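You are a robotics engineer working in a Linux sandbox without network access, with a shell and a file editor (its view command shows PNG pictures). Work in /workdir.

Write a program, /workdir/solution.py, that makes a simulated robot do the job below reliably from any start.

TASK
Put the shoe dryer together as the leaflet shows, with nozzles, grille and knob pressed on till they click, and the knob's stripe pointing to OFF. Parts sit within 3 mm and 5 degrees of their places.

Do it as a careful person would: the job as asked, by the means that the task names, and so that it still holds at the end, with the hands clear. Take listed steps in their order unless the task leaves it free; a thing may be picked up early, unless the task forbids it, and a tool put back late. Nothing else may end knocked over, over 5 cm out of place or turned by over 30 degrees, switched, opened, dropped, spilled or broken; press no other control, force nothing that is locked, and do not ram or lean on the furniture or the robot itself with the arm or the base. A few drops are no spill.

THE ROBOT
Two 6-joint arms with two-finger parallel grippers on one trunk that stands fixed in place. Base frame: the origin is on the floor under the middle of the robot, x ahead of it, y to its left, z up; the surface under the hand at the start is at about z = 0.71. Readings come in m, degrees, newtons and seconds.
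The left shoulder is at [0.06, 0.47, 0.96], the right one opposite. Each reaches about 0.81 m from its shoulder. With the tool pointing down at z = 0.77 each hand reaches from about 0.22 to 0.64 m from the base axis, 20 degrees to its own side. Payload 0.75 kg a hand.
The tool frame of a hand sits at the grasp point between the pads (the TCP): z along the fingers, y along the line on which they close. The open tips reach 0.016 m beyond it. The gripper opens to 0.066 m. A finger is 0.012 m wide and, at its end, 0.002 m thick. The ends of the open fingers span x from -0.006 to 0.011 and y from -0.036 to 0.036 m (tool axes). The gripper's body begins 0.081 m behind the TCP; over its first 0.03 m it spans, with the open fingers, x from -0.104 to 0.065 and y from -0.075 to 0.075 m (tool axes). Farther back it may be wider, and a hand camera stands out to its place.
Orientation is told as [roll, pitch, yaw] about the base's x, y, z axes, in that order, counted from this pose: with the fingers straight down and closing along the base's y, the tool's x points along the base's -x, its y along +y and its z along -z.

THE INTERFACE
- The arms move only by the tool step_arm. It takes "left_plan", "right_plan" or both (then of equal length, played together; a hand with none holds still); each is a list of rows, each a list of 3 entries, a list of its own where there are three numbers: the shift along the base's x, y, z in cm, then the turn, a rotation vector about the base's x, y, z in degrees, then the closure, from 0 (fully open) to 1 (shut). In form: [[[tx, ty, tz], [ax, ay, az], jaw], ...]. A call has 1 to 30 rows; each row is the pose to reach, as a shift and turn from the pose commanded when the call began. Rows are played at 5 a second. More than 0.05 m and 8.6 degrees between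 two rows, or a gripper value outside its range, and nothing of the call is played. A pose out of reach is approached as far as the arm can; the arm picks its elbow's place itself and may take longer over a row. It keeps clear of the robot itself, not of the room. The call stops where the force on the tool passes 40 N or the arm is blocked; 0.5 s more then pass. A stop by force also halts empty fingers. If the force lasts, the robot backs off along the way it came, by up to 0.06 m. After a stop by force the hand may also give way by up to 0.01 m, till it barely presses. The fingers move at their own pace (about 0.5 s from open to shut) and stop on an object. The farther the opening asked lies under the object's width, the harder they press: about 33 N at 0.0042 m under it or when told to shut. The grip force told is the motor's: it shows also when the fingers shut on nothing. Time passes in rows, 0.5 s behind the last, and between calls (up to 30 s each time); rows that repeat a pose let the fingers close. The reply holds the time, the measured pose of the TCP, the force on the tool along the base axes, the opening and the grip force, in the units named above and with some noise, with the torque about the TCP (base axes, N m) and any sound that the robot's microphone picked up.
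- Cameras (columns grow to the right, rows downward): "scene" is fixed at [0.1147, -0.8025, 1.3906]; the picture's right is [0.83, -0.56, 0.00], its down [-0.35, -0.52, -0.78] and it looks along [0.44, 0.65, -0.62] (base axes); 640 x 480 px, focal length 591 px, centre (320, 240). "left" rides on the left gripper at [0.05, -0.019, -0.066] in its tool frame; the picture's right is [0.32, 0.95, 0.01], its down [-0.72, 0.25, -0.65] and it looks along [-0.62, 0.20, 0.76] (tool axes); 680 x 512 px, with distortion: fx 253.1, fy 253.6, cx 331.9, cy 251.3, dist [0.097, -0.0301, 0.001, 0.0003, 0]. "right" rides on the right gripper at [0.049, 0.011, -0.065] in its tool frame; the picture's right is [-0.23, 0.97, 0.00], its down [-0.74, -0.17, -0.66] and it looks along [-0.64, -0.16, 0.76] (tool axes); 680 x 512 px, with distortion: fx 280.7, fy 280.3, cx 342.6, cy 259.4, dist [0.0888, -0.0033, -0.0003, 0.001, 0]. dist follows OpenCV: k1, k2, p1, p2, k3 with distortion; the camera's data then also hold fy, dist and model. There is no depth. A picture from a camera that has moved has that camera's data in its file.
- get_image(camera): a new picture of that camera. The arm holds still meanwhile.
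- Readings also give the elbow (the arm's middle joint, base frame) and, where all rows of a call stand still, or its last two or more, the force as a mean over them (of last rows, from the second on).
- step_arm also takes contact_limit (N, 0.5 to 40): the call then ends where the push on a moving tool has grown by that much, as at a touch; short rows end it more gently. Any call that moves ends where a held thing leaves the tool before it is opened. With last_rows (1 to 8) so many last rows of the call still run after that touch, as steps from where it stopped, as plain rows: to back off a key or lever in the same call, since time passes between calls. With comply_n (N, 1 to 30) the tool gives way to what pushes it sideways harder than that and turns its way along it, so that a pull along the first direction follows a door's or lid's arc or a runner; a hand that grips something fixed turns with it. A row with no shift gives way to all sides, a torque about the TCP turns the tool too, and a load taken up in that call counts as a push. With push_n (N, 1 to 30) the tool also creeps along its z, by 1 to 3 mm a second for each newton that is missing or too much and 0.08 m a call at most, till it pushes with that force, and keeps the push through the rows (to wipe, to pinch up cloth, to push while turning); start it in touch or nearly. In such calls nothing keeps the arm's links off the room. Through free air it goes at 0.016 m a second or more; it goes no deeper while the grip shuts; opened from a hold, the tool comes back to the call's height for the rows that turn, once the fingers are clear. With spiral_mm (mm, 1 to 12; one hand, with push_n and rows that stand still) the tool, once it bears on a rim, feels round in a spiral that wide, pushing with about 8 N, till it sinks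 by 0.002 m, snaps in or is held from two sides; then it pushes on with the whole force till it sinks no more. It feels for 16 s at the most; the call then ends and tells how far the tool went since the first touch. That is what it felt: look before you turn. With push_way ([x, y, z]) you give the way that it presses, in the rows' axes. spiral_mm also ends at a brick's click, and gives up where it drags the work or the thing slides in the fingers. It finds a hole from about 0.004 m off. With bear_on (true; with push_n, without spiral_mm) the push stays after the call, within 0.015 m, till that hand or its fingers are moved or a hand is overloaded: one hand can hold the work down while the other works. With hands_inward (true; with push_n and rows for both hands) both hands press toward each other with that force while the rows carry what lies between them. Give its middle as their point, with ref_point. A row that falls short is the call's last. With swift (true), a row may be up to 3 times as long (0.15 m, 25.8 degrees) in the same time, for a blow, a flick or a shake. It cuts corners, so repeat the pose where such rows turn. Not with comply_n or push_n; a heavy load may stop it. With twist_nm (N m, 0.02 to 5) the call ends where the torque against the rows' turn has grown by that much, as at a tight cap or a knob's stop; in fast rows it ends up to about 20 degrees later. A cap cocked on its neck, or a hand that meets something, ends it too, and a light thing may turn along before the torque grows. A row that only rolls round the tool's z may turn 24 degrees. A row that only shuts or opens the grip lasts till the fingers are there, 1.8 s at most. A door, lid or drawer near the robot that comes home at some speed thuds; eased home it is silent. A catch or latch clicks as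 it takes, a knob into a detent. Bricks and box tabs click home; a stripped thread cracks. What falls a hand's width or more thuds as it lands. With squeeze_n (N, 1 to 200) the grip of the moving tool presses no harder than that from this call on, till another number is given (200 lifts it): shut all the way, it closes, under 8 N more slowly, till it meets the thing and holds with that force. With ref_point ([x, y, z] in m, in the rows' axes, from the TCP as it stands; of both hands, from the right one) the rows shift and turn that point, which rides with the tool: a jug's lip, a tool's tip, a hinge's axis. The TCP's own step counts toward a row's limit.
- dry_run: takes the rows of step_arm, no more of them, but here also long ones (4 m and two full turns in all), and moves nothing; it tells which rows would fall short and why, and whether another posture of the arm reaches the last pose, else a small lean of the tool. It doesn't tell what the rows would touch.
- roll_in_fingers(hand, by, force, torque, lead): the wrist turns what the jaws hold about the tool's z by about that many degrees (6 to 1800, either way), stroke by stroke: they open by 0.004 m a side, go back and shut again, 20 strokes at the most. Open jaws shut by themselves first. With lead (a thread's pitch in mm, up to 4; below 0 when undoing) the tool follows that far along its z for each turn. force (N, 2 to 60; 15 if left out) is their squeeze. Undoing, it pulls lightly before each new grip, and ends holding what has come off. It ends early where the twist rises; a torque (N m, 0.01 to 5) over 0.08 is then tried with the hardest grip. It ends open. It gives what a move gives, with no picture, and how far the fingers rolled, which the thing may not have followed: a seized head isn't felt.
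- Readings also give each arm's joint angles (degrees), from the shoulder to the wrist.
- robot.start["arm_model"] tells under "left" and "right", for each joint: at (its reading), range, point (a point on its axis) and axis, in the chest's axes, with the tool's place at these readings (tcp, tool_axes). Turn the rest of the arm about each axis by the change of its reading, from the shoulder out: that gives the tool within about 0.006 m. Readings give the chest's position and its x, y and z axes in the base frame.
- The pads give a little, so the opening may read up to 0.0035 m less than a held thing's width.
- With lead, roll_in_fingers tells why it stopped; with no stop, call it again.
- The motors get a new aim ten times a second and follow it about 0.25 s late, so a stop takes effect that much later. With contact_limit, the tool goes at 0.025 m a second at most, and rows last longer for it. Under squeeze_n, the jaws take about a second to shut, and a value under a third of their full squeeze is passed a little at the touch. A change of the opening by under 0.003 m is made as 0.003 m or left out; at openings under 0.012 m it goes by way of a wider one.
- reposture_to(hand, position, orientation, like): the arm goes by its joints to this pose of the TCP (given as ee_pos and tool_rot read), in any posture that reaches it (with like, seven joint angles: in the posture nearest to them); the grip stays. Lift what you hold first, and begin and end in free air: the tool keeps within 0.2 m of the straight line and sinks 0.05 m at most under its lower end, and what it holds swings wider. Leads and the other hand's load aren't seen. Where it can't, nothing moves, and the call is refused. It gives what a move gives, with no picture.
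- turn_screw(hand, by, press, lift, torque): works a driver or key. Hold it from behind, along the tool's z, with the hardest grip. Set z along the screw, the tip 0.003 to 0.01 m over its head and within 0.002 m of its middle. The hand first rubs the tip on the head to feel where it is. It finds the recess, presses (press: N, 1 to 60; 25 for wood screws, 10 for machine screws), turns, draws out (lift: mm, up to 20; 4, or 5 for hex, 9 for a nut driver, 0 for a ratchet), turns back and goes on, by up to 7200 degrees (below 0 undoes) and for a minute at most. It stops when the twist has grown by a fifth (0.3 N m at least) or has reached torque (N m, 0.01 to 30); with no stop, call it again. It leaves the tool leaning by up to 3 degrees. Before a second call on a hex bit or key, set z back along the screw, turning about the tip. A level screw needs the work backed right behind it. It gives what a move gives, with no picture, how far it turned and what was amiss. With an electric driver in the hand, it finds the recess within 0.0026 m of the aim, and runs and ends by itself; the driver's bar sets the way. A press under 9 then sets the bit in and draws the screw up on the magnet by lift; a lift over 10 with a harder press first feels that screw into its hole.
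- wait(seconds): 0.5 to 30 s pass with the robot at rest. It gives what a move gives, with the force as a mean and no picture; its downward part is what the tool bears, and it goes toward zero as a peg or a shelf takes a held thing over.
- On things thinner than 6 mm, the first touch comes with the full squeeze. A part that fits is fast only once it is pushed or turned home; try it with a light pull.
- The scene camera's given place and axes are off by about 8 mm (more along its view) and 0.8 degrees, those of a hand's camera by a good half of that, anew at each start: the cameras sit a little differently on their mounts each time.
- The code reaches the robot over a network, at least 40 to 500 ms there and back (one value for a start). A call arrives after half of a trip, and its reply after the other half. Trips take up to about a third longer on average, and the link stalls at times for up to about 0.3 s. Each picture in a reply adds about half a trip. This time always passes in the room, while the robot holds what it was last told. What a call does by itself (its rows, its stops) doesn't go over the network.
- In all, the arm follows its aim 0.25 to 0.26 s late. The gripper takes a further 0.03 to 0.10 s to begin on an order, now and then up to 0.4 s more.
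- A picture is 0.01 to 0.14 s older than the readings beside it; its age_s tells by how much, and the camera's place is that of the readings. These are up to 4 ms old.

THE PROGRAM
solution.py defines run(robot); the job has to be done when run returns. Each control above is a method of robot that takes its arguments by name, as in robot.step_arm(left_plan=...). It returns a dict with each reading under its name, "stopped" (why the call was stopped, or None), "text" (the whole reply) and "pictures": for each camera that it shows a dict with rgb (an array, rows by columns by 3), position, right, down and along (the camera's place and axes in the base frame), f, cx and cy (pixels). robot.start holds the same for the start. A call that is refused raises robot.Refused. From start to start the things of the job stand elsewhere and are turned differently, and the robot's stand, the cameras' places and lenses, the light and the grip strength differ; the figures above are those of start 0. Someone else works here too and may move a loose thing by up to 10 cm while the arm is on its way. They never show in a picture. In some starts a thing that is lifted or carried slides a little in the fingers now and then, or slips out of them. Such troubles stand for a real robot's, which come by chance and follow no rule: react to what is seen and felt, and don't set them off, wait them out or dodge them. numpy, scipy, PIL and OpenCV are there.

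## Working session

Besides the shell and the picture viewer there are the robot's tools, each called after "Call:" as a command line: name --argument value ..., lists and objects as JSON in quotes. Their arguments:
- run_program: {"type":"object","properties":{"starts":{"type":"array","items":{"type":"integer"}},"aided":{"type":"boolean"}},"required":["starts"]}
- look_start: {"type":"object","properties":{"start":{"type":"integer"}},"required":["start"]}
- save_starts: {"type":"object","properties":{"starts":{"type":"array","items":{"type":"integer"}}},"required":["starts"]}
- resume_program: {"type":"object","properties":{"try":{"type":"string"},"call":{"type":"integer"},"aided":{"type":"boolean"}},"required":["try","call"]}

Start 0 reads:
time_s: 0.0
left_ee_pos: [0.3236, 0.1441, 1.0559]
left_tool_rot: [0.7, 0.5, -0.1]
left_wrist_force: [-1.0, -0.4, -0.3]
left_moment: [-0.02, -0.01, -0.04]
left_gripper_width: 0.066
left_grasp_force: 0.0
left_joint angles: [51.1, 12.3, 0.0, 74.7, -0.1, 93.8, 50.9]
left_elbow: [0.137, 0.3751, 1.2398]
right_ee_pos: [0.2794, -0.0778, 1.0356]
right_tool_rot: [-0.6, 0.3, 0.0]
right_wrist_force: [0.1, -0.6, -0.6]
right_moment: [0.03, -0.02, -0.01]
right_gripper_width: 0.066
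right_grasp_force: 0.1
right_joint angles: [60.8, 18.6, 0.0, 69.5, 0.0, 92.6, 60.7]
right_elbow: [0.1341, -0.337, 1.2252]
chest position: [-0.0001, 0.0003, 0.96]
chest axes: [[1.0, -0.0002, 0.0], [0.0002, 1.0, 0.0], [0.0, 0.0, 1.0]]
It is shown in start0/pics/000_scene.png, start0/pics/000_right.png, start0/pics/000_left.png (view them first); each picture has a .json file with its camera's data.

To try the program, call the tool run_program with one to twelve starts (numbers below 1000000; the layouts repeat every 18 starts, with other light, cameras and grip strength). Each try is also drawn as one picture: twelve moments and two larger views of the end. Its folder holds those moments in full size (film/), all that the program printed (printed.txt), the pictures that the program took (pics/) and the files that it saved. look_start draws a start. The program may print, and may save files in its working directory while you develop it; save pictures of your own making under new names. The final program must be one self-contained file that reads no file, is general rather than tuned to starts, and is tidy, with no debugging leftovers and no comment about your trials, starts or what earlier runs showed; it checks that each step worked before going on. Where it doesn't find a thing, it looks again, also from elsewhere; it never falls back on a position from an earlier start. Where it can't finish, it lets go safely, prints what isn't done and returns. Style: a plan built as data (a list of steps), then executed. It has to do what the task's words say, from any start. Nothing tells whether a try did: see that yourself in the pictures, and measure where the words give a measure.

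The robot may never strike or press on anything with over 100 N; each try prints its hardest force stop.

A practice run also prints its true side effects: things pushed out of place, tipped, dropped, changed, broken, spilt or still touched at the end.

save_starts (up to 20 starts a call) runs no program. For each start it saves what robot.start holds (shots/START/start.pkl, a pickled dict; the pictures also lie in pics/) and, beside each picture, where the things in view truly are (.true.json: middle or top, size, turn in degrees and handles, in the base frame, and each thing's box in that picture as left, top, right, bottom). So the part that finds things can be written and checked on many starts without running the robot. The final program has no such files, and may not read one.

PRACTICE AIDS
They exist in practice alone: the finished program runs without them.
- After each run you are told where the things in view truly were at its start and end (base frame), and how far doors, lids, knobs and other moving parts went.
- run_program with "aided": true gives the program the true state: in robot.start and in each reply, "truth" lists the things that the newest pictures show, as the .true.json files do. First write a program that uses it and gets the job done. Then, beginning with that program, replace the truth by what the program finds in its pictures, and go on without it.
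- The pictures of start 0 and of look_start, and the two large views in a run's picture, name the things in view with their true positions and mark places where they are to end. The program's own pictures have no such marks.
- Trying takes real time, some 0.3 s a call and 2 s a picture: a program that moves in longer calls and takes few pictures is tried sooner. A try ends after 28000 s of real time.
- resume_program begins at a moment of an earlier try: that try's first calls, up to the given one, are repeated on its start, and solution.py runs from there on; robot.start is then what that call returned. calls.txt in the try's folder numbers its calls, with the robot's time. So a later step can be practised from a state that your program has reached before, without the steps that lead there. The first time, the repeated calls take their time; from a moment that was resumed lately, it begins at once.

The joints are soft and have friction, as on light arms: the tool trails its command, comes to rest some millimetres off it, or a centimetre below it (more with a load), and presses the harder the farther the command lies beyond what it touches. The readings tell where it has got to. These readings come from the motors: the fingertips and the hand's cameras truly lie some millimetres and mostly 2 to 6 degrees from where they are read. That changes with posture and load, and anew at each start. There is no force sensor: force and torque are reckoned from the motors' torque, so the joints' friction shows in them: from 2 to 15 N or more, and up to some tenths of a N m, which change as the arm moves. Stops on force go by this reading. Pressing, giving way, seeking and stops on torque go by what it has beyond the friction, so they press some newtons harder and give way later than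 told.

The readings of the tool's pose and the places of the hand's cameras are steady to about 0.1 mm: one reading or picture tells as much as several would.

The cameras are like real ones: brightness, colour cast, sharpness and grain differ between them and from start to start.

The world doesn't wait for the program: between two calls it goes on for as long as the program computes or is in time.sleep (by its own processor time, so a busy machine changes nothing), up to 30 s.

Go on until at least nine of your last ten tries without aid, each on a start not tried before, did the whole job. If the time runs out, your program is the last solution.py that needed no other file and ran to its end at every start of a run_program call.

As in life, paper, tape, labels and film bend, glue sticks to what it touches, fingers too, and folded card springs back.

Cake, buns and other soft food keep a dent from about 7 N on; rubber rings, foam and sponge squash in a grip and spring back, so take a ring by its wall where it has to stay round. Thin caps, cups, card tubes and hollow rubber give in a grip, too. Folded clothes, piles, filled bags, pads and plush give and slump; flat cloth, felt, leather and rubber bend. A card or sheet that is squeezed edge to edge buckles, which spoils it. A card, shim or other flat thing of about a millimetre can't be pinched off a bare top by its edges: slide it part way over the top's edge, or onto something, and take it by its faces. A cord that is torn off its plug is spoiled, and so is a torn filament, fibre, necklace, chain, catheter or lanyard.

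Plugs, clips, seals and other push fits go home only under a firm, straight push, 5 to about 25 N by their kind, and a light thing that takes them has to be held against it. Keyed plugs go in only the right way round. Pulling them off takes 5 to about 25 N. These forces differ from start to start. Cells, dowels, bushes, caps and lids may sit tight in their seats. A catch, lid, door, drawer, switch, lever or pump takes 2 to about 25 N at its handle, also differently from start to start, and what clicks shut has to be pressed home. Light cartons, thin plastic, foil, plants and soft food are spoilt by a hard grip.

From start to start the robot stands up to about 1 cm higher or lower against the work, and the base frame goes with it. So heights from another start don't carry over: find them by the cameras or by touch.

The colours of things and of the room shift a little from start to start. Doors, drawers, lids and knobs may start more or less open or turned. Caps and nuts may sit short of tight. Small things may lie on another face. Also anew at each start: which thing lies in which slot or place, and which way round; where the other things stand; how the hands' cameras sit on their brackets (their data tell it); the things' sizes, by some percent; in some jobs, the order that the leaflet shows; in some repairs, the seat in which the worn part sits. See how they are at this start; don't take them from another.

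```bash
cd /workdir; ls -laR . | head -50; for f in start0/pics/*.json; do echo $f; cat $f; echo; done; nproc; free -g; python3 -c "import cv2, numpy, scipy; print(cv2.__version__, numpy.__version__, scipy.__version__)"; python3 --version; pip list 2>/dev/null
```

```text
.:
total 16
drwxr-xr-x  4 agent agent 4096 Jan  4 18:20 .
drwxr-xr-x 22 root  root  4096 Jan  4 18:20 ..
drwxr-xr-x  2 agent agent 4096 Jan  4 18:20 pics
drwxr-xr-x  3 agent agent 4096 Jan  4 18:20 start0

./pics:
total 8
drwxr-xr-x 2 agent agent 4096 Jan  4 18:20 .
drwxr-xr-x 4 agent agent 4096 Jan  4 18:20 ..

./start0:
total 12
drwxr-xr-x 3 agent agent 4096 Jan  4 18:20 .
drwxr-xr-x 4 agent agent 4096 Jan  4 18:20 ..
drwxr-xr-x 2 agent agent 4096 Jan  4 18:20 pics

./start0/pics:
total 1528
drwxr-xr-x 2 agent agent   4096 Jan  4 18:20 .
drwxr-xr-x 3 agent agent   4096 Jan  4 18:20 ..
-rw-r--r-- 1 agent agent    274 Jan  1  1970 000_left.json
-rw-r--r-- 1 agent agent 521198 Jan  1  1970 000_left.png
-rw-r--r-- 1 agent agent    279 Jan  1  1970 000_right.json
-rw-r--r-- 1 agent agent 501030 Jan  1  1970 000_right.png
-rw-r--r-- 1 agent agent    198 Jan  1  1970 000_scene.json
-rw-r--r-- 1 agent agent 515433 Jan  1  1970 000_scene.png
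start0/pics/000_left.json
{"position": [0.2741, 0.1244, 1.1226], "right": [-0.3203, 0.9473, 0.0066], "down": [0.7247, 0.2406, 0.6458], "along": [0.6102, 0.2116, -0.7636], "f": 253.1, "cx": 331.9, "cy": 251.3, "fy": 253.6, "dist": [0.097, -0.0301, 0.001, 0.0003, 0], "model": "radial", "age_s": 0.027}
start0/pics/000_right.json
{"position": [0.2316, -0.0658, 1.1016], "right": [0.2325, 0.9725, -0.0144], "down": [0.7381, -0.1668, 0.6537], "along": [0.6333, -0.1627, -0.7566], "f": 280.7, "cx": 342.6, "cy": 259.4, "fy": 280.3, "dist": [0.0888, -0.0033, -0.0003, 0.001, 0], "model": "radial", "age_s": 0.052}
start0/pics/000_scene.json
{"position": [0.1147, -0.8025, 1.3906], "right": [0.8288, -0.5595, 0.0], "down": [-0.3483, -0.516, -0.7826], "along": [0.4379, 0.6486, -0.6225], "f": 590.6, "cx": 320.0, "cy": 240.0, "age_s": 0.092}
2
               total        used        free      shared  buff/cache   available
Mem:               3           0           3           0           0           3
Swap:              0           0           0
4.12.0 2.3.5 1.16.1
Python 3.13.15
```

View /workdir/start0/pics/000_scene.png

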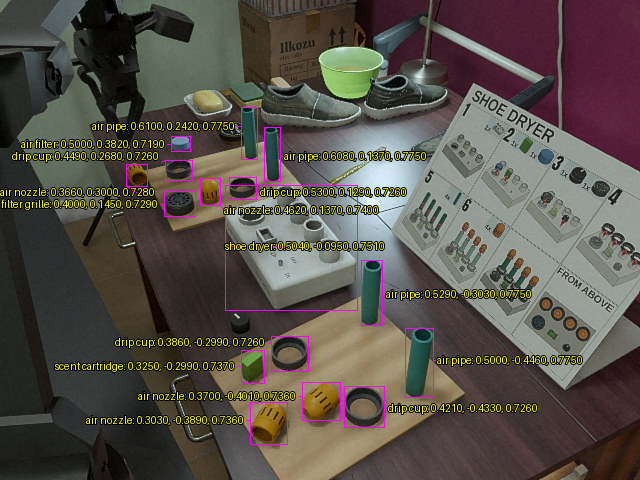

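View /workdir/start0/pics/000_right.png

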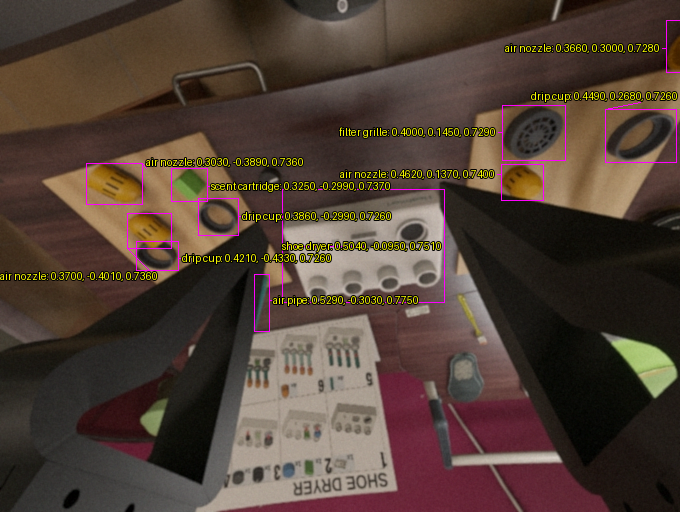

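View /workdir/start0/pics/000_left.png

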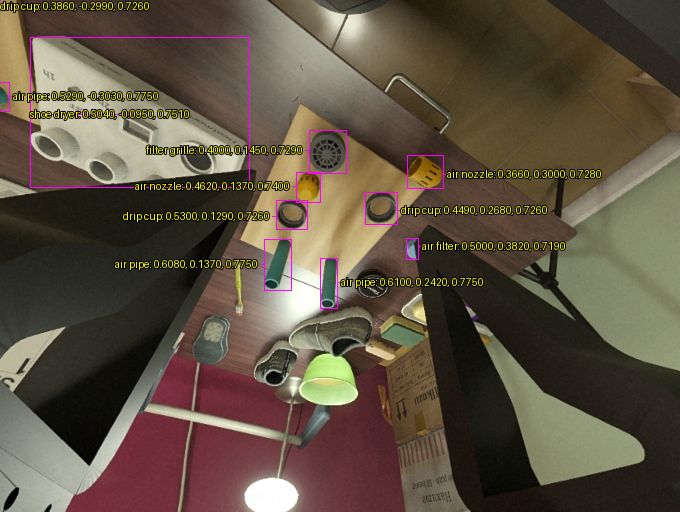

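Call:
save_starts --starts '[0,1,2,3,4,5,6,7,8,9,10,11,12,13,14,15,16,17]'

```text
shots/0: start.pkl, pics/000_scene.true.json, pics/000_right.true.json, pics/000_left.true.json
shots/1: start.pkl, pics/000_scene.true.json, pics/000_right.true.json, pics/000_left.true.json
shots/2: start.pkl, pics/000_scene.true.json, pics/000_right.true.json, pics/000_left.true.json
shots/3: start.pkl, pics/000_scene.true.json, pics/000_right.true.json, pics/000_left.true.json
shots/4: start.pkl, pics/000_scene.true.json, pics/000_right.true.json, pics/000_left.true.json
shots/5: start.pkl, pics/000_scene.true.json, pics/000_right.true.json, pics/000_left.true.json
shots/6: start.pkl, pics/000_scene.true.json, pics/000_right.true.json, pics/000_left.true.json
shots/7: start.pkl, pics/000_scene.true.json, pics/000_right.true.json, pics/000_left.true.json
shots/8: start.pkl, pics/000_scene.true.json, pics/000_right.true.json, pics/000_left.true.json
shots/9: start.pkl, pics/000_scene.true.json, pics/000_right.true.json, pics/000_left.true.json
shots/10: start.pkl, pics/000_scene.true.json, pics/000_right.true.json, pics/000_left.true.json
shots/11: start.pkl, pics/000_scene.true.json, pics/000_right.true.json, pics/000_left.true.json
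shots/12: start.pkl, pics/000_scene.true.json, pics/000_right.true.json, pics/000_left.true.json
shots/13: start.pkl, pics/000_scene.true.json, pics/000_right.true.json, pics/000_left.true.json
shots/14: start.pkl, pics/000_scene.true.json, pics/000_right.true.json, pics/000_left.true.json
shots/15: start.pkl, pics/000_scene.true.json, pics/000_right.true.json, pics/000_left.true.json
shots/16: start.pkl, pics/000_scene.true.json, pics/000_right.true.json, pics/000_left.true.json
shots/17: start.pkl, pics/000_scene.true.json, pics/000_right.true.json, pics/000_left.true.json
```

Call:
look_start --start 1

```text
time_s: 0.0
left_ee_pos: [0.3962, 0.3679, 0.9677]
left_tool_rot: [0.2, 0.5, -0.1]
left_wrist_force: [0.1, 0.2, -0.5]
left_moment: [-0.06, 0.0, 0.01]
left_gripper_width: 0.066
left_grasp_force: 0.0
left_joint angles: [16.9, 1.5, 0.0, 106.2, 0.0, 72.9, 16.7]
left_elbow: [0.1241, 0.4499, 1.2579]
right_ee_pos: [0.2894, -0.0216, 1.0595]
right_tool_rot: [-0.8, 0.4, 0.0]
right_wrist_force: [0.2, 0.0, 0.1]
right_moment: [-0.03, -0.02, 0.01]
right_gripper_width: 0.066
right_grasp_force: 0.0
right_joint angles: [62.9, 34.7, 0.0, 38.6, 0.0, 107.7, 62.8]
right_elbow: [0.1599, -0.274, 1.1731]
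chest position: [0.0, -0.0, 0.9598]
chest axes: [[1.0, 0.0, 0.0], [0.0, 1.0, 0.0], [0.0, 0.0, 1.0]]
pictures: runs/002_start1/pics/000_scene.png, runs/002_start1/pics/000_right.png, runs/002_start1/pics/000_left.png
```

```bash
cd /workdir; ls -R shots/0 runs; cat shots/0/pics/000_scene.true.json; echo; python3 -c "
import pickle
d=pickle.load(open('shots/0/start.pkl','rb'))
for k,v in d.items():
    if k=='pictures':
        for c,p in v.items(): print(c,{a:(b if a!='rgb' else (b.shape,b.dtype)) for a,b in p.items()})
    else: print(k,':',v)
"
```

```text
runs:
002_start1

runs/002_start1:
pics

runs/002_start1/pics:
000_left.json
000_left.png
000_right.json
000_right.png
000_scene.json
000_scene.png

shots/0:
pics
start.pkl

shots/0/pics:
000_left.json
000_left.png
000_left.true.json
000_right.json
000_right.png
000_right.true.json
000_scene.json
000_scene.png
000_scene.true.json
{"time_s": 0.0, "things": [{"name": "shoe dryer", "centre": [0.504, -0.095, 0.751], "size": [0.237, 0.152, 0.082], "yaw": -97.0, "tilt": 0, "foot_top_z": [0.71, 0.791], "box": [225, 185, 357, 310]}, {"name": "drip cup", "centre": [0.449, 0.268, 0.726], "size": [0.053, 0.051, 0.017], "yaw": -179.0, "tilt": 0, "foot_top_z": [0.718, 0.735], "box": [165, 160, 192, 180]}, {"name": "air pipe", "centre": [0.61, 0.242, 0.775], "size": [0.027, 0.027, 0.114], "yaw": 161.0, "tilt": 0, "foot_top_z": [0.718, 0.831], "box": [241, 107, 257, 159]}, {"name": "drip cup", "centre": [0.53, 0.129, 0.726], "size": [0.053, 0.051, 0.017], "yaw": -97.0, "tilt": 0, "foot_top_z": [0.718, 0.735], "box": [229, 177, 256, 199]}, {"name": "air pipe", "centre": [0.608, 0.137, 0.775], "size": [0.027, 0.027, 0.114], "yaw": -27.0, "tilt": 0, "foot_top_z": [0.718, 0.831], "box": [264, 127, 280, 181]}, {"name": "drip cup", "centre":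 [0.386, -0.299, 0.726], "size": [0.053, 0.051, 0.017], "yaw": 83.0, "tilt": 0, "foot_top_z": [0.718, 0.735], "box": [271, 336, 308, 371]}, {"name": "air pipe", "centre": [0.529, -0.303, 0.775], "size": [0.027, 0.027, 0.114], "yaw": 141.0, "tilt": 0, "foot_top_z": [0.718, 0.831], "box": [361, 260, 382, 325]}, {"name": "drip cup", "centre": [0.421, -0.433, 0.726], "size": [0.053, 0.051, 0.017], "yaw": -29.0, "tilt": 0, "foot_top_z": [0.718, 0.735], "box": [344, 386, 384, 427]}, {"name": "air pipe", "centre": [0.5, -0.446, 0.775], "size": [0.027, 0.027, 0.114], "yaw": -88.0, "tilt": 0, "foot_top_z": [0.718, 0.831], "box": [405, 328, 433, 397]}, {"name": "air filter", "centre": [0.5, 0.382, 0.719], "size": [0.04, 0.04, 0.018], "yaw": 154.0, "tilt": 0, "foot_top_z": [0.71, 0.728], "box": [171, 136, 190, 151]}, {"name": "scent cartridge", "centre": [0.325, -0.299, 0.737], "size": [0.028, 0.015, 0.038], "yaw": -166.0, "tilt": 0, "foot_top_z": [0.718, 0.756], "box": [241, 350, 264, 383]}, {"name": "air nozzle", "centre": [0.366, 0.3, 0.728], "size": [0.036, 0.036, 0.046], "yaw": 84.0, "tilt": 90, "foot_top_z": [0.71, 0.746], "box": [126, 164, 147, 186]}, {"name": "air nozzle", "centre": [0.462, 0.137, 0.74], "size": [0.036, 0.036, 0.046], "yaw": -97.0, "tilt": 0, "foot_top_z": [0.718, 0.763], "box": [200, 178, 220, 205]}, {"name": "air nozzle", "centre": [0.37, -0.401, 0.736], "size": [0.036, 0.036, 0.046], "yaw": -171.0, "tilt": 90, "foot_top_z": [0.718, 0.754], "box": [302, 382, 340, 420]}, {"name": "air nozzle", "centre": [0.303, -0.389, 0.736], "size": [0.036, 0.036, 0.046], "yaw": 25.0, "tilt": 90, "foot_top_z": [0.718, 0.754], "box": [250, 402, 287, 444]}, {"name": "filter grille", "centre": [0.4, 0.145, 0.729], "size": [0.055, 0.053, 0.022], "yaw": -97.0, "tilt": 0, "foot_top_z":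 [0.718, 0.739], "box": [164, 191, 195, 216]}]}
stopped : None
text : time_s: 0.0
left_ee_pos: [0.3236, 0.1441, 1.0559]
left_tool_rot: [0.7, 0.5, -0.1]
left_wrist_force: [-1.0, -0.4, -0.3]
left_moment: [-0.02, -0.01, -0.04]
left_gripper_width: 0.066
left_grasp_force: 0.0
left_joint angles: [51.1, 12.3, 0.0, 74.7, -0.1, 93.8, 50.9]
left_elbow: [0.137, 0.3751, 1.2398]
right_ee_pos: [0.2794, -0.0778, 1.0356]
right_tool_rot: [-0.6, 0.3, 0.0]
right_wrist_force: [0.1, -0.6, -0.6]
right_moment: [0.03, -0.02, -0.01]
right_gripper_width: 0.066
right_grasp_force: 0.1
right_joint angles: [60.8, 18.6, 0.0, 69.5, 0.0, 92.6, 60.7]
right_elbow: [0.1341, -0.337, 1.2252]
chest position: [-0.0001, 0.0003, 0.96]
chest axes: [[1.0, -0.0002, 0.0], [0.0002, 1.0, 0.0], [0.0, 0.0, 1.0]]
time_s : 0.0
left_ee_pos : [0.3236, 0.1441, 1.0559]
left_tool_rot : [0.7, 0.5, -0.1]
left_wrist_force : [-1.0, -0.4, -0.3]
left_moment : [-0.02, -0.01, -0.04]
left_gripper_width : 0.066
left_grasp_force : 0.0
left_joint angles : [51.1, 12.3, 0.0, 74.7, -0.1, 93.8, 50.9]
left_elbow : [0.137, 0.3751, 1.2398]
right_ee_pos : [0.2794, -0.0778, 1.0356]
right_tool_rot : [-0.6, 0.3, 0.0]
right_wrist_force : [0.1, -0.6, -0.6]
right_moment : [0.03, -0.02, -0.01]
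right_gripper_width : 0.066
right_grasp_force : 0.1
right_joint angles : [60.8, 18.6, 0.0, 69.5, 0.0, 92.6, 60.7]
right_elbow : [0.1341, -0.337, 1.2252]
chest position : [-0.0001, 0.0003, 0.96]
chest axes : [[1.0, -0.0002, 0.0], [0.0002, 1.0, 0.0], [0.0, 0.0, 1.0]]
scene {'position': array([ 0.1147, -0.8025,  1.3906]), 'right': array([ 0.8288, -0.5595,  0.    ]), 'down': array([-0.3483, -0.516 , -0.7826]), 'along': array([ 0.4379,  0.6486, -0.6225]), 'f': 590.6, 'cx': 320.0, 'cy': 240.0, 'age_s': 0.092, 'rgb': ((480, 640, 3), dtype('uint8'))}
right {'position': array([ 0.2316, -0.0658,  1.1016]), 'right': array([ 0.2325,  0.9725, -0.0144]), 'down': array([ 0.7381, -0.1668,  0.6537]), 'along': array([ 0.6333, -0.1627, -0.7566]), 'f': 280.7, 'cx': 342.6, 'cy': 259.4, 'fy': 280.3, 'dist': array([ 0.0888, -0.0033, -0.0003,  0.001 ,  0.    ]), 'model': 'radial', 'age_s': 0.052, 'rgb': ((512, 680, 3), dtype('uint8'))}
left {'position': array([0.2741, 0.1244, 1.1226]), 'right': array([-0.3203,  0.9473,  0.0066]), 'down': array([0.7247, 0.2406, 0.6458]), 'along': array([ 0.6102,  0.2116, -0.7636]), 'f': 253.1, 'cx': 331.9, 'cy': 251.3, 'fy': 253.6, 'dist': array([ 0.097 , -0.0301,  0.001 ,  0.0003,  0.    ]), 'model': 'radial', 'age_s': 0.027, 'rgb': ((512, 680, 3), dtype('uint8'))}
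arm_model : {'left': {'at': [51.05, 12.35, 0.0, 74.74, -0.05, 93.77, 50.94], 'range': [[-175.0, 175.0], [-104.0, 70.0], [0.0, 0.0], [2.0, 178.0], [-175.0, 175.0], [-105.0, 126.0], [-175.0, 175.0]], 'point': [[0.06, 0.47, -0.048], [0.06, 0.47, 0.0], [0.06, 0.47, 0.0], [0.1369, 0.3749, 0.2803], [0.2625, 0.2195, 0.2905], [0.3252, 0.1419, 0.2956], [0.3243, 0.1431, 0.1909]], 'axis': [[0.0, 0.0, -1.0], [0.7777, 0.6286, 0.0], [0.0, 0.0, 0.0], [0.7777, 0.6286, 0.0], [-0.6278, 0.7767, -0.0509], [0.7777, 0.6287, 0.0009], [0.0087, -0.0122, 0.9999]], 'slides': [False, False, False, False, False, False, False], 'tcp': [0.3236, 0.1443, 0.0959], 'tool_axes': [[-1.0, 0.0011, 0.0079], [0.0012, 0.9999, 0.0122], [-0.0079, 0.0122, -0.9999]]}, 'right': {'at': [60.8, 18.57, 0.0, 69.54, -0.03, 92.6, 60.74], 'range': [[-175.0, 175.0], [-104.0, 70.0], [0.0, 0.0], [2.0, 178.0], [-175.0, 175.0], [-105.0, 126.0], [-175.0, 175.0]], 'point': [[0.06, -0.47, -0.0481], [0.06, -0.47, 0.0], [0.06, -0.47, 0.0], [0.1342, -0.3373, 0.2654], [0.2317, -0.1628, 0.272], [0.2804, -0.0756, 0.2753], [0.2798, -0.0767, 0.1706]], 'axis': [[0.0, 0.0, 1.0], [-0.8729, 0.4879, 0.0], [0.0, 0.0, 0.0], [-0.8729, 0.4879, 0.0], [0.4876, 0.8724, 0.033], [-0.8729, 0.4879, -0.0006], [-0.0056, -0.0111, -0.9999]], 'slides': [False, False, False, False, False, False, False], 'tcp': [0.2794, -0.0778, 0.0756], 'tool_axes': [[-1.0, -0.0003, 0.0048], [-0.0003, 0.9999, -0.0111], [-0.0048, -0.0111, -0.9999]]}}
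```

View /workdir/runs/002_start1/pics/000_scene.png

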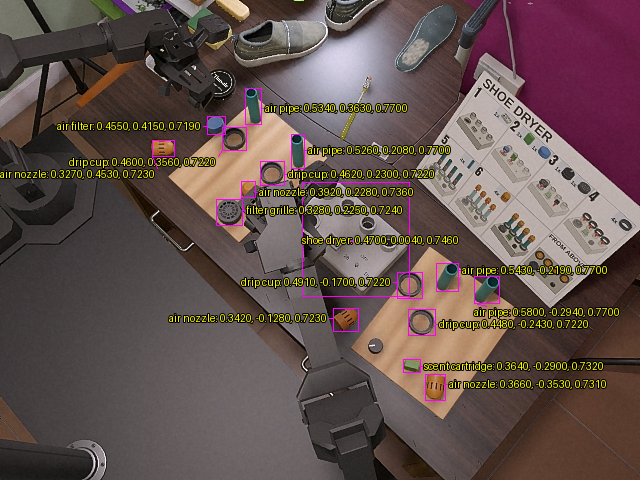

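```bash
cd /workdir; mkdir -p dev view; cat > dev/summ.py <<'E'
import json,pickle,sys
for s in map(int,sys.argv[1:]):
    d=pickle.load(open(f'shots/{s}/start.pkl','rb'))
    print('=== start',s,'scene',d['pictures']['scene']['position'],d['pictures']['scene']['f'],'L',d['left_ee_pos'],'R',d['right_ee_pos'], 'sh', d['arm_model']['left']['point'][1], d['chest position'])
    seen={}
    for c in ['scene','left','right']:
        for t in json.load(open(f'shots/{s}/pics/000_{c}.true.json'))['things']:
            seen[(t['name'],tuple(t['centre']))]=t
    for k,t in sorted(seen.items()):
        print('  ',t['name'],t['centre'],t['size'],t['yaw'],t['tilt'],t['foot_top_z'],{a:b for a,b in t.items() if a not in('name','centre','size','yaw','tilt','foot_top_z','box')} or '')
E
python3 dev/summ.py 1 2 3 4; python3 dev/summ.py $(seq 0 17) | grep -E "===|dryer"
```

```text
=== start 1 scene [ 0.0837 -0.335   2.0886] 659.4 L [0.3962, 0.3679, 0.9677] R [0.2894, -0.0216, 1.0595] sh [0.06, 0.47, 0.0] [0.0, -0.0, 0.9598]
   air filter [0.455, 0.415, 0.719] [0.04, 0.04, 0.018] 34.0 15 [0.703, 0.735] 
   air nozzle [0.327, 0.453, 0.723] [0.036, 0.036, 0.045] -44.0 90 [0.705, 0.741] 
   air nozzle [0.342, -0.128, 0.723] [0.036, 0.036, 0.045] -9.0 90 [0.705, 0.741] 
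   air nozzle [0.366, -0.353, 0.731] [0.036, 0.036, 0.045] -146.0 90 [0.713, 0.749] 
   air nozzle [0.392, 0.228, 0.736] [0.036, 0.036, 0.045] -88.0 0 [0.714, 0.759] 
   air pipe [0.526, 0.208, 0.77] [0.026, 0.026, 0.113] 97.0 0 [0.714, 0.827] 
   air pipe [0.534, 0.363, 0.77] [0.026, 0.026, 0.113] -117.0 0 [0.714, 0.827] 
   air pipe [0.543, -0.219, 0.77] [0.026, 0.026, 0.113] 87.0 0 [0.714, 0.827] 
   air pipe [0.58, -0.294, 0.77] [0.026, 0.026, 0.113] -121.0 0 [0.714, 0.827] 
   drip cup [0.448, -0.243, 0.722] [0.053, 0.05, 0.017] 22.0 0 [0.714, 0.731] 
   drip cup [0.46, 0.356, 0.722] [0.053, 0.05, 0.017] -60.0 0 [0.714, 0.731] 
   drip cup [0.462, 0.23, 0.722] [0.053, 0.05, 0.017] -88.0 0 [0.714, 0.731] 
   drip cup [0.491, -0.17, 0.722] [0.053, 0.05, 0.017] -173.0 0 [0.714, 0.731] 
   filter grille [0.328, 0.225, 0.724] [0.055, 0.053, 0.022] -88.0 0 [0.714, 0.735] 
   scent cartridge [0.364, -0.29, 0.732] [0.028, 0.015, 0.038] 120.0 0 [0.714, 0.751] 
   shoe dryer [0.47, 0.004, 0.746] [0.236, 0.151, 0.081] -88.0 0 [0.705, 0.787] 
=== start 2 scene [ 0.2813 -0.3249  1.804 ] 539.3 L [0.3303, 0.1291, 0.9977] R [0.3353, -0.1149, 1.0119] sh [0.06, 0.47, 0.0] [0.0001, -0.0, 0.96]
   air filter [0.4, 0.218, 0.729] [0.039, 0.039, 0.018] -166.0 0 [0.72, 0.738] 
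   air nozzle [0.405, 0.294, 0.738] [0.035, 0.035, 0.045] -171.0 90 [0.72, 0.756] 
   air nozzle [0.428, 0.142, 0.743] [0.035, 0.035, 0.045] -86.0 0 [0.72, 0.765] 
   air nozzle [0.454, -0.419, 0.738] [0.035, 0.035, 0.045] 0.0 90 [0.718, 0.759] 
   air nozzle [0.479, -0.225, 0.73] [0.035, 0.035, 0.045] -7.0 90 [0.709, 0.751] 
   air pipe [0.567, 0.286, 0.776] [0.026, 0.026, 0.112] 53.0 0 [0.72, 0.832] 
   air pipe [0.582, 0.164, 0.776] [0.026, 0.026, 0.112] 134.0 0 [0.72, 0.832] 
   air pipe [0.608, -0.299, 0.776] [0.026, 0.026, 0.112] -117.0 0 [0.72, 0.832] 
   air pipe [0.638, -0.38, 0.776] [0.026, 0.026, 0.112] 148.0 0 [0.72, 0.832] 
   drip cup [0.337, -0.214, 0.721] [0.052, 0.05, 0.017] -80.0 0 [0.713, 0.729] 
   drip cup [0.463, -0.325, 0.729] [0.052, 0.05, 0.017] -115.0 0 [0.72, 0.737] 
   drip cup [0.468, 0.257, 0.729] [0.052, 0.05, 0.017] -69.0 0 [0.72, 0.737] 
   drip cup [0.499, 0.147, 0.729] [0.052, 0.05, 0.017] -86.0 0 [0.72, 0.737] 
   filter grille [0.362, 0.137, 0.731] [0.054, 0.052, 0.021] -86.0 0 [0.72, 0.742] 
   scent cartridge [0.356, -0.37, 0.735] [0.028, 0.015, 0.037] -164.0 18 [0.713, 0.757] 
   shoe dryer [0.515, -0.08, 0.753] [0.233, 0.149, 0.08] -86.0 0 [0.713, 0.793] 
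=== start 3 scene [ 0.2741 -0.7839  1.5129] 590.7 L [0.3106, 0.171, 1.0634] R [0.3488, -0.0592, 0.9977] sh [0.06, 0.47, 0.0] [-0.0001, -0.0, 0.96]
   air filter [0.332, 0.263, 0.719] [0.041, 0.041, 0.019] -153.0 0 [0.71, 0.729] 
   air nozzle [0.304, 0.334, 0.729] [0.037, 0.037, 0.047] -153.0 90 [0.71, 0.747] 
   air nozzle [0.331, -0.293, 0.729] [0.037, 0.037, 0.047] -5.0 90 [0.71, 0.747] 
   air nozzle [0.401, 0.187, 0.734] [0.037, 0.037, 0.047] -89.0 0 [0.71, 0.757] 
   air nozzle [0.408, -0.348, 0.729] [0.037, 0.037, 0.047] -8.0 90 [0.71, 0.747] 
   air pipe [0.554, 0.2, 0.769] [0.028, 0.028, 0.118] -129.0 0 [0.71, 0.828] 
   air pipe [0.573, 0.303, 0.769] [0.028, 0.028, 0.118] 153.0 0 [0.71, 0.828] 
   air pipe [0.58, -0.376, 0.769] [0.028, 0.028, 0.118] 164.0 0 [0.71, 0.828] 
   air pipe [0.581, -0.265, 0.769] [0.028, 0.028, 0.118] 89.0 0 [0.71, 0.828] 
   drip cup [0.298, -0.208, 0.716] [0.055, 0.052, 0.018] -164.0 10 [0.701, 0.731] 
   drip cup [0.426, 0.271, 0.719] [0.055, 0.052, 0.018] 23.0 0 [0.71, 0.728] 
   drip cup [0.475, 0.188, 0.719] [0.055, 0.052, 0.018] -89.0 0 [0.71, 0.728] 
   drip cup [0.507, -0.345, 0.719] [0.055, 0.052, 0.018] 64.0 0 [0.71, 0.728] 
   filter grille [0.334, 0.186, 0.721] [0.057, 0.055, 0.023] -89.0 0 [0.71, 0.733] 
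   scent cartridge [0.277, -0.348, 0.71] [0.029, 0.016, 0.039] 135.0 90 [0.703, 0.718] 
   shoe dryer [0.478, -0.035, 0.745] [0.246, 0.157, 0.084] -89.0 0 [0.703, 0.787] 
=== start 4 scene [ 0.1928 -0.133   2.1268] 659.4 L [0.316, 0.1612, 1.0675] R [0.3372, -0.1087, 1.0179] sh [0.06, 0.47, 0.0] [0.0002, 0.0, 0.96]
   air filter [0.419, 0.193, 0.725] [0.041, 0.041, 0.019] -130.0 0 [0.716, 0.734] 
   air nozzle [0.317, 0.315, 0.726] [0.038, 0.038, 0.047] -171.0 90 [0.707, 0.745] 
   air nozzle [0.529, -0.434, 0.739] [0.038, 0.038, 0.047] 8.0 0 [0.716, 0.763] 
   air nozzle [0.563, 0.335, 0.726] [0.038, 0.038, 0.047] 87.0 90 [0.701, 0.751] 
   air nozzle [0.597, -0.424, 0.734] [0.038, 0.038, 0.047] -50.0 90 [0.716, 0.753] 
   air pipe [0.599, 0.275, 0.775] [0.028, 0.028, 0.118] -97.0 0 [0.716, 0.834] 
   air pipe [0.627, 0.14, 0.775] [0.028, 0.028, 0.118] -151.0 0 [0.716, 0.834] 
   air pipe [0.652, -0.435, 0.775] [0.028, 0.028, 0.118] 86.0 0 [0.716, 0.834] 
   air pipe [0.662, -0.321, 0.775] [0.028, 0.028, 0.118] 32.0 0 [0.716, 0.834] 
   drip cup [0.432, 0.281, 0.725] [0.055, 0.053, 0.018] 179.0 0 [0.716, 0.733] 
   drip cup [0.435, -0.265, 0.725] [0.055, 0.053, 0.018] -121.0 0 [0.716, 0.733] 
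   drip cup [0.531, 0.125, 0.725] [0.055, 0.053, 0.018] -84.0 0 [0.716, 0.733] 
   drip cup [0.604, -0.329, 0.725] [0.055, 0.053, 0.018] 8.0 0 [0.716, 0.733] 
   filter grille [0.396, 0.11, 0.727] [0.058, 0.055, 0.023] -84.0 0 [0.716, 0.738] 
   scent cartridge [0.443, -0.35, 0.735] [0.03, 0.016, 0.039] 51.0 0 [0.716, 0.755] 
   shoe dryer [0.556, -0.096, 0.75] [0.247, 0.158, 0.085] -84.0 0 [0.707, 0.792] 
=== start 0 scene [ 0.1147 -0.8025  1.3906] 590.6 L [0.3236, 0.1441, 1.0559] R [0.2794, -0.0778, 1.0356] sh [0.06, 0.47, 0.0] [-0.0001, 0.0003, 0.96]
   shoe dryer [0.504, -0.095, 0.751] [0.237, 0.152, 0.082] -97.0 0 [0.71, 0.791] 
=== start 1 scene [ 0.0837 -0.335   2.0886] 659.4 L [0.3962, 0.3679, 0.9677] R [0.2894, -0.0216, 1.0595] sh [0.06, 0.47, 0.0] [0.0, -0.0, 0.9598]
   shoe dryer [0.47, 0.004, 0.746] [0.236, 0.151, 0.081] -88.0 0 [0.705, 0.787] 
=== start 2 scene [ 0.2813 -0.3249  1.804 ] 539.3 L [0.3303, 0.1291, 0.9977] R [0.3353, -0.1149, 1.0119] sh [0.06, 0.47, 0.0] [0.0001, -0.0, 0.96]
   shoe dryer [0.515, -0.08, 0.753] [0.233, 0.149, 0.08] -86.0 0 [0.713, 0.793] 
=== start 3 scene [ 0.2741 -0.7839  1.5129] 590.7 L [0.3106, 0.171, 1.0634] R [0.3488, -0.0592, 0.9977] sh [0.06, 0.47, 0.0] [-0.0001, -0.0, 0.96]
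   shoe dryer [0.478, -0.035, 0.745] [0.246, 0.157, 0.084] -89.0 0 [0.703, 0.787] 
=== start 4 scene [ 0.1928 -0.133   2.1268] 659.4 L [0.316, 0.1612, 1.0675] R [0.3372, -0.1087, 1.0179] sh [0.06, 0.47, 0.0] [0.0002, 0.0, 0.96]
   shoe dryer [0.556, -0.096, 0.75] [0.247, 0.158, 0.085] -84.0 0 [0.707, 0.792] 
=== start 5 scene [ 0.1757 -0.2469  1.8833] 508.9 L [0.3189, 0.1555, 1.0698] R [0.3468, -0.0697, 0.9845] sh [0.06, 0.47, 0.0] [0.0002, -0.0001, 0.9599]
   shoe dryer [0.497, -0.068, 0.757] [0.241, 0.154, 0.083] -94.0 0 [0.716, 0.798] 
=== start 6 scene [ 0.0673 -0.2212  1.8308] 524.2 L [0.4029, 0.1095, 0.9662] R [0.3498, -0.2295, 1.0431] sh [0.06, 0.47, 0.0] [-0.0, -0.0001, 0.9602]
   shoe dryer [0.459, -0.177, 0.75] [0.248, 0.159, 0.085] -96.0 0 [0.707, 0.792] 
=== start 7 scene [ 0.024  -0.3027  2.0781] 659.4 L [0.3517, 0.2269, 1.0298] R [0.2853, -0.0505, 0.9383] sh [0.06, 0.47, 0.0] [-0.0, -0.0001, 0.9601]
   shoe dryer [0.474, -0.06, 0.745] [0.234, 0.15, 0.081] -87.0 0 [0.704, 0.785] 
=== start 8 scene [ 0.224  -0.3005  1.769 ] 545.9 L [0.3889, 0.1521, 0.9469] R [0.3953, -0.2004, 0.9894] sh [0.06, 0.47, 0.0] [0.0001, -0.0001, 0.9602]
   shoe dryer [0.544, -0.097, 0.753] [0.246, 0.158, 0.085] -87.0 0 [0.711, 0.795] 
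=== start 9 scene [ 0.2765 -0.2175  1.8152] 541.0 L [0.39, 0.3911, 1.0837] R [0.3533, 0.0082, 0.9522] sh [0.06, 0.47, 0.0] [0.0001, -0.0002, 0.9601]
   shoe dryer [0.47, 0.063, 0.761] [0.243, 0.156, 0.084] -84.0 0 [0.719, 0.803] 
=== start 10 scene [ 0.1589 -0.3093  1.7311] 536.1 L [0.3196, 0.1529, 1.0209] R [0.3322, -0.123, 1.0066] sh [0.06, 0.47, 0.0] [0.0001, 0.0, 0.9602]
   shoe dryer [0.435, -0.114, 0.748] [0.244, 0.156, 0.084] -93.0 0 [0.706, 0.789] 
=== start 11 scene [ 0.1339 -0.1859  1.8289] 531.4 L [0.3307, 0.1275, 1.0254] R [0.4029, -0.2592, 1.0347] sh [0.06, 0.47, 0.0] [-0.0, 0.0001, 0.9599]
   shoe dryer [0.426, -0.169, 0.761] [0.247, 0.158, 0.085] -93.0 0 [0.719, 0.804] 
=== start 12 scene [ 0.2534 -0.1632  1.8296] 500.1 L [0.3252, 0.3012, 1.0701] R [0.3514, -0.0442, 1.0034] sh [0.06, 0.47, 0.0] [-0.0001, 0.0002, 0.9599]
   shoe dryer [0.478, 0.05, 0.752] [0.241, 0.155, 0.083] -87.0 0 [0.71, 0.794] 
=== start 13 scene [ 0.2567 -0.3388  1.748 ] 550.9 L [0.3633, 0.2075, 0.9861] R [0.3442, -0.0824, 0.9699] sh [0.06, 0.47, 0.0] [0.0, -0.0001, 0.9601]
   shoe dryer [0.484, -0.053, 0.745] [0.249, 0.159, 0.086] -85.0 0 [0.702, 0.788] 
=== start 14 scene [ 0.2188 -0.2588  1.8012] 509.6 L [0.4421, 0.3093, 0.9857] R [0.3374, -0.1069, 0.9828] sh [0.06, 0.47, 0.0] [-0.0001, 0.0, 0.9598]
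   shoe dryer [0.485, -0.021, 0.752] [0.24, 0.154, 0.083] -90.0 0 [0.711, 0.794] 
=== start 15 scene [ 0.2558 -0.0025  1.8678] 433.5 L [0.2636, 0.1219, 1.0842] R [0.2688, -0.1095, 1.0794] sh [0.06, 0.47, 0.0] [0.0, -0.0, 0.96]
   shoe dryer [0.54, -0.13, 0.76] [0.243, 0.156, 0.084] -92.0 0 [0.718, 0.802] 
=== start 16 scene [ 0.3078 -1.4979  1.952 ] 659.4 L [0.3298, 0.1309, 1.025] R [0.3571, -0.218, 1.041] sh [0.06, 0.47, 0.0] [0.0, -0.0, 0.9601]
   shoe dryer [0.504, -0.163, 0.753] [0.238, 0.152, 0.082] -84.0 0 [0.713, 0.794] 
=== start 17 scene [ 0.2222 -0.1236  1.7865] 548.4 L [0.4554, 0.3844, 1.0161] R [0.3441, -0.0815, 0.9931] sh [0.06, 0.47, 0.0] [0.0002, -0.0001, 0.96]
   shoe dryer [0.466, -0.021, 0.752] [0.24, 0.154, 0.083] -83.0 0 [0.711, 0.794] 
```

```bash
cd /workdir; python3 -c "
import cv2,numpy as np
for g in range(3):
    ims=[cv2.imread(f'shots/{s}/pics/000_scene.png') for s in range(g*6,g*6+6)]
    cv2.imwrite(f'view/scenes{g}.png',np.vstack([np.hstack(ims[:3]),np.hstack(ims[3:])]))
im=cv2.imread('shots/0/pics/000_scene.png')
cv2.imwrite('view/leaf0.png',cv2.resize(im[70:400,380:640],None,fx=4,fy=4,interpolation=cv2.INTER_CUBIC))
"
```

```text
(no output)
```

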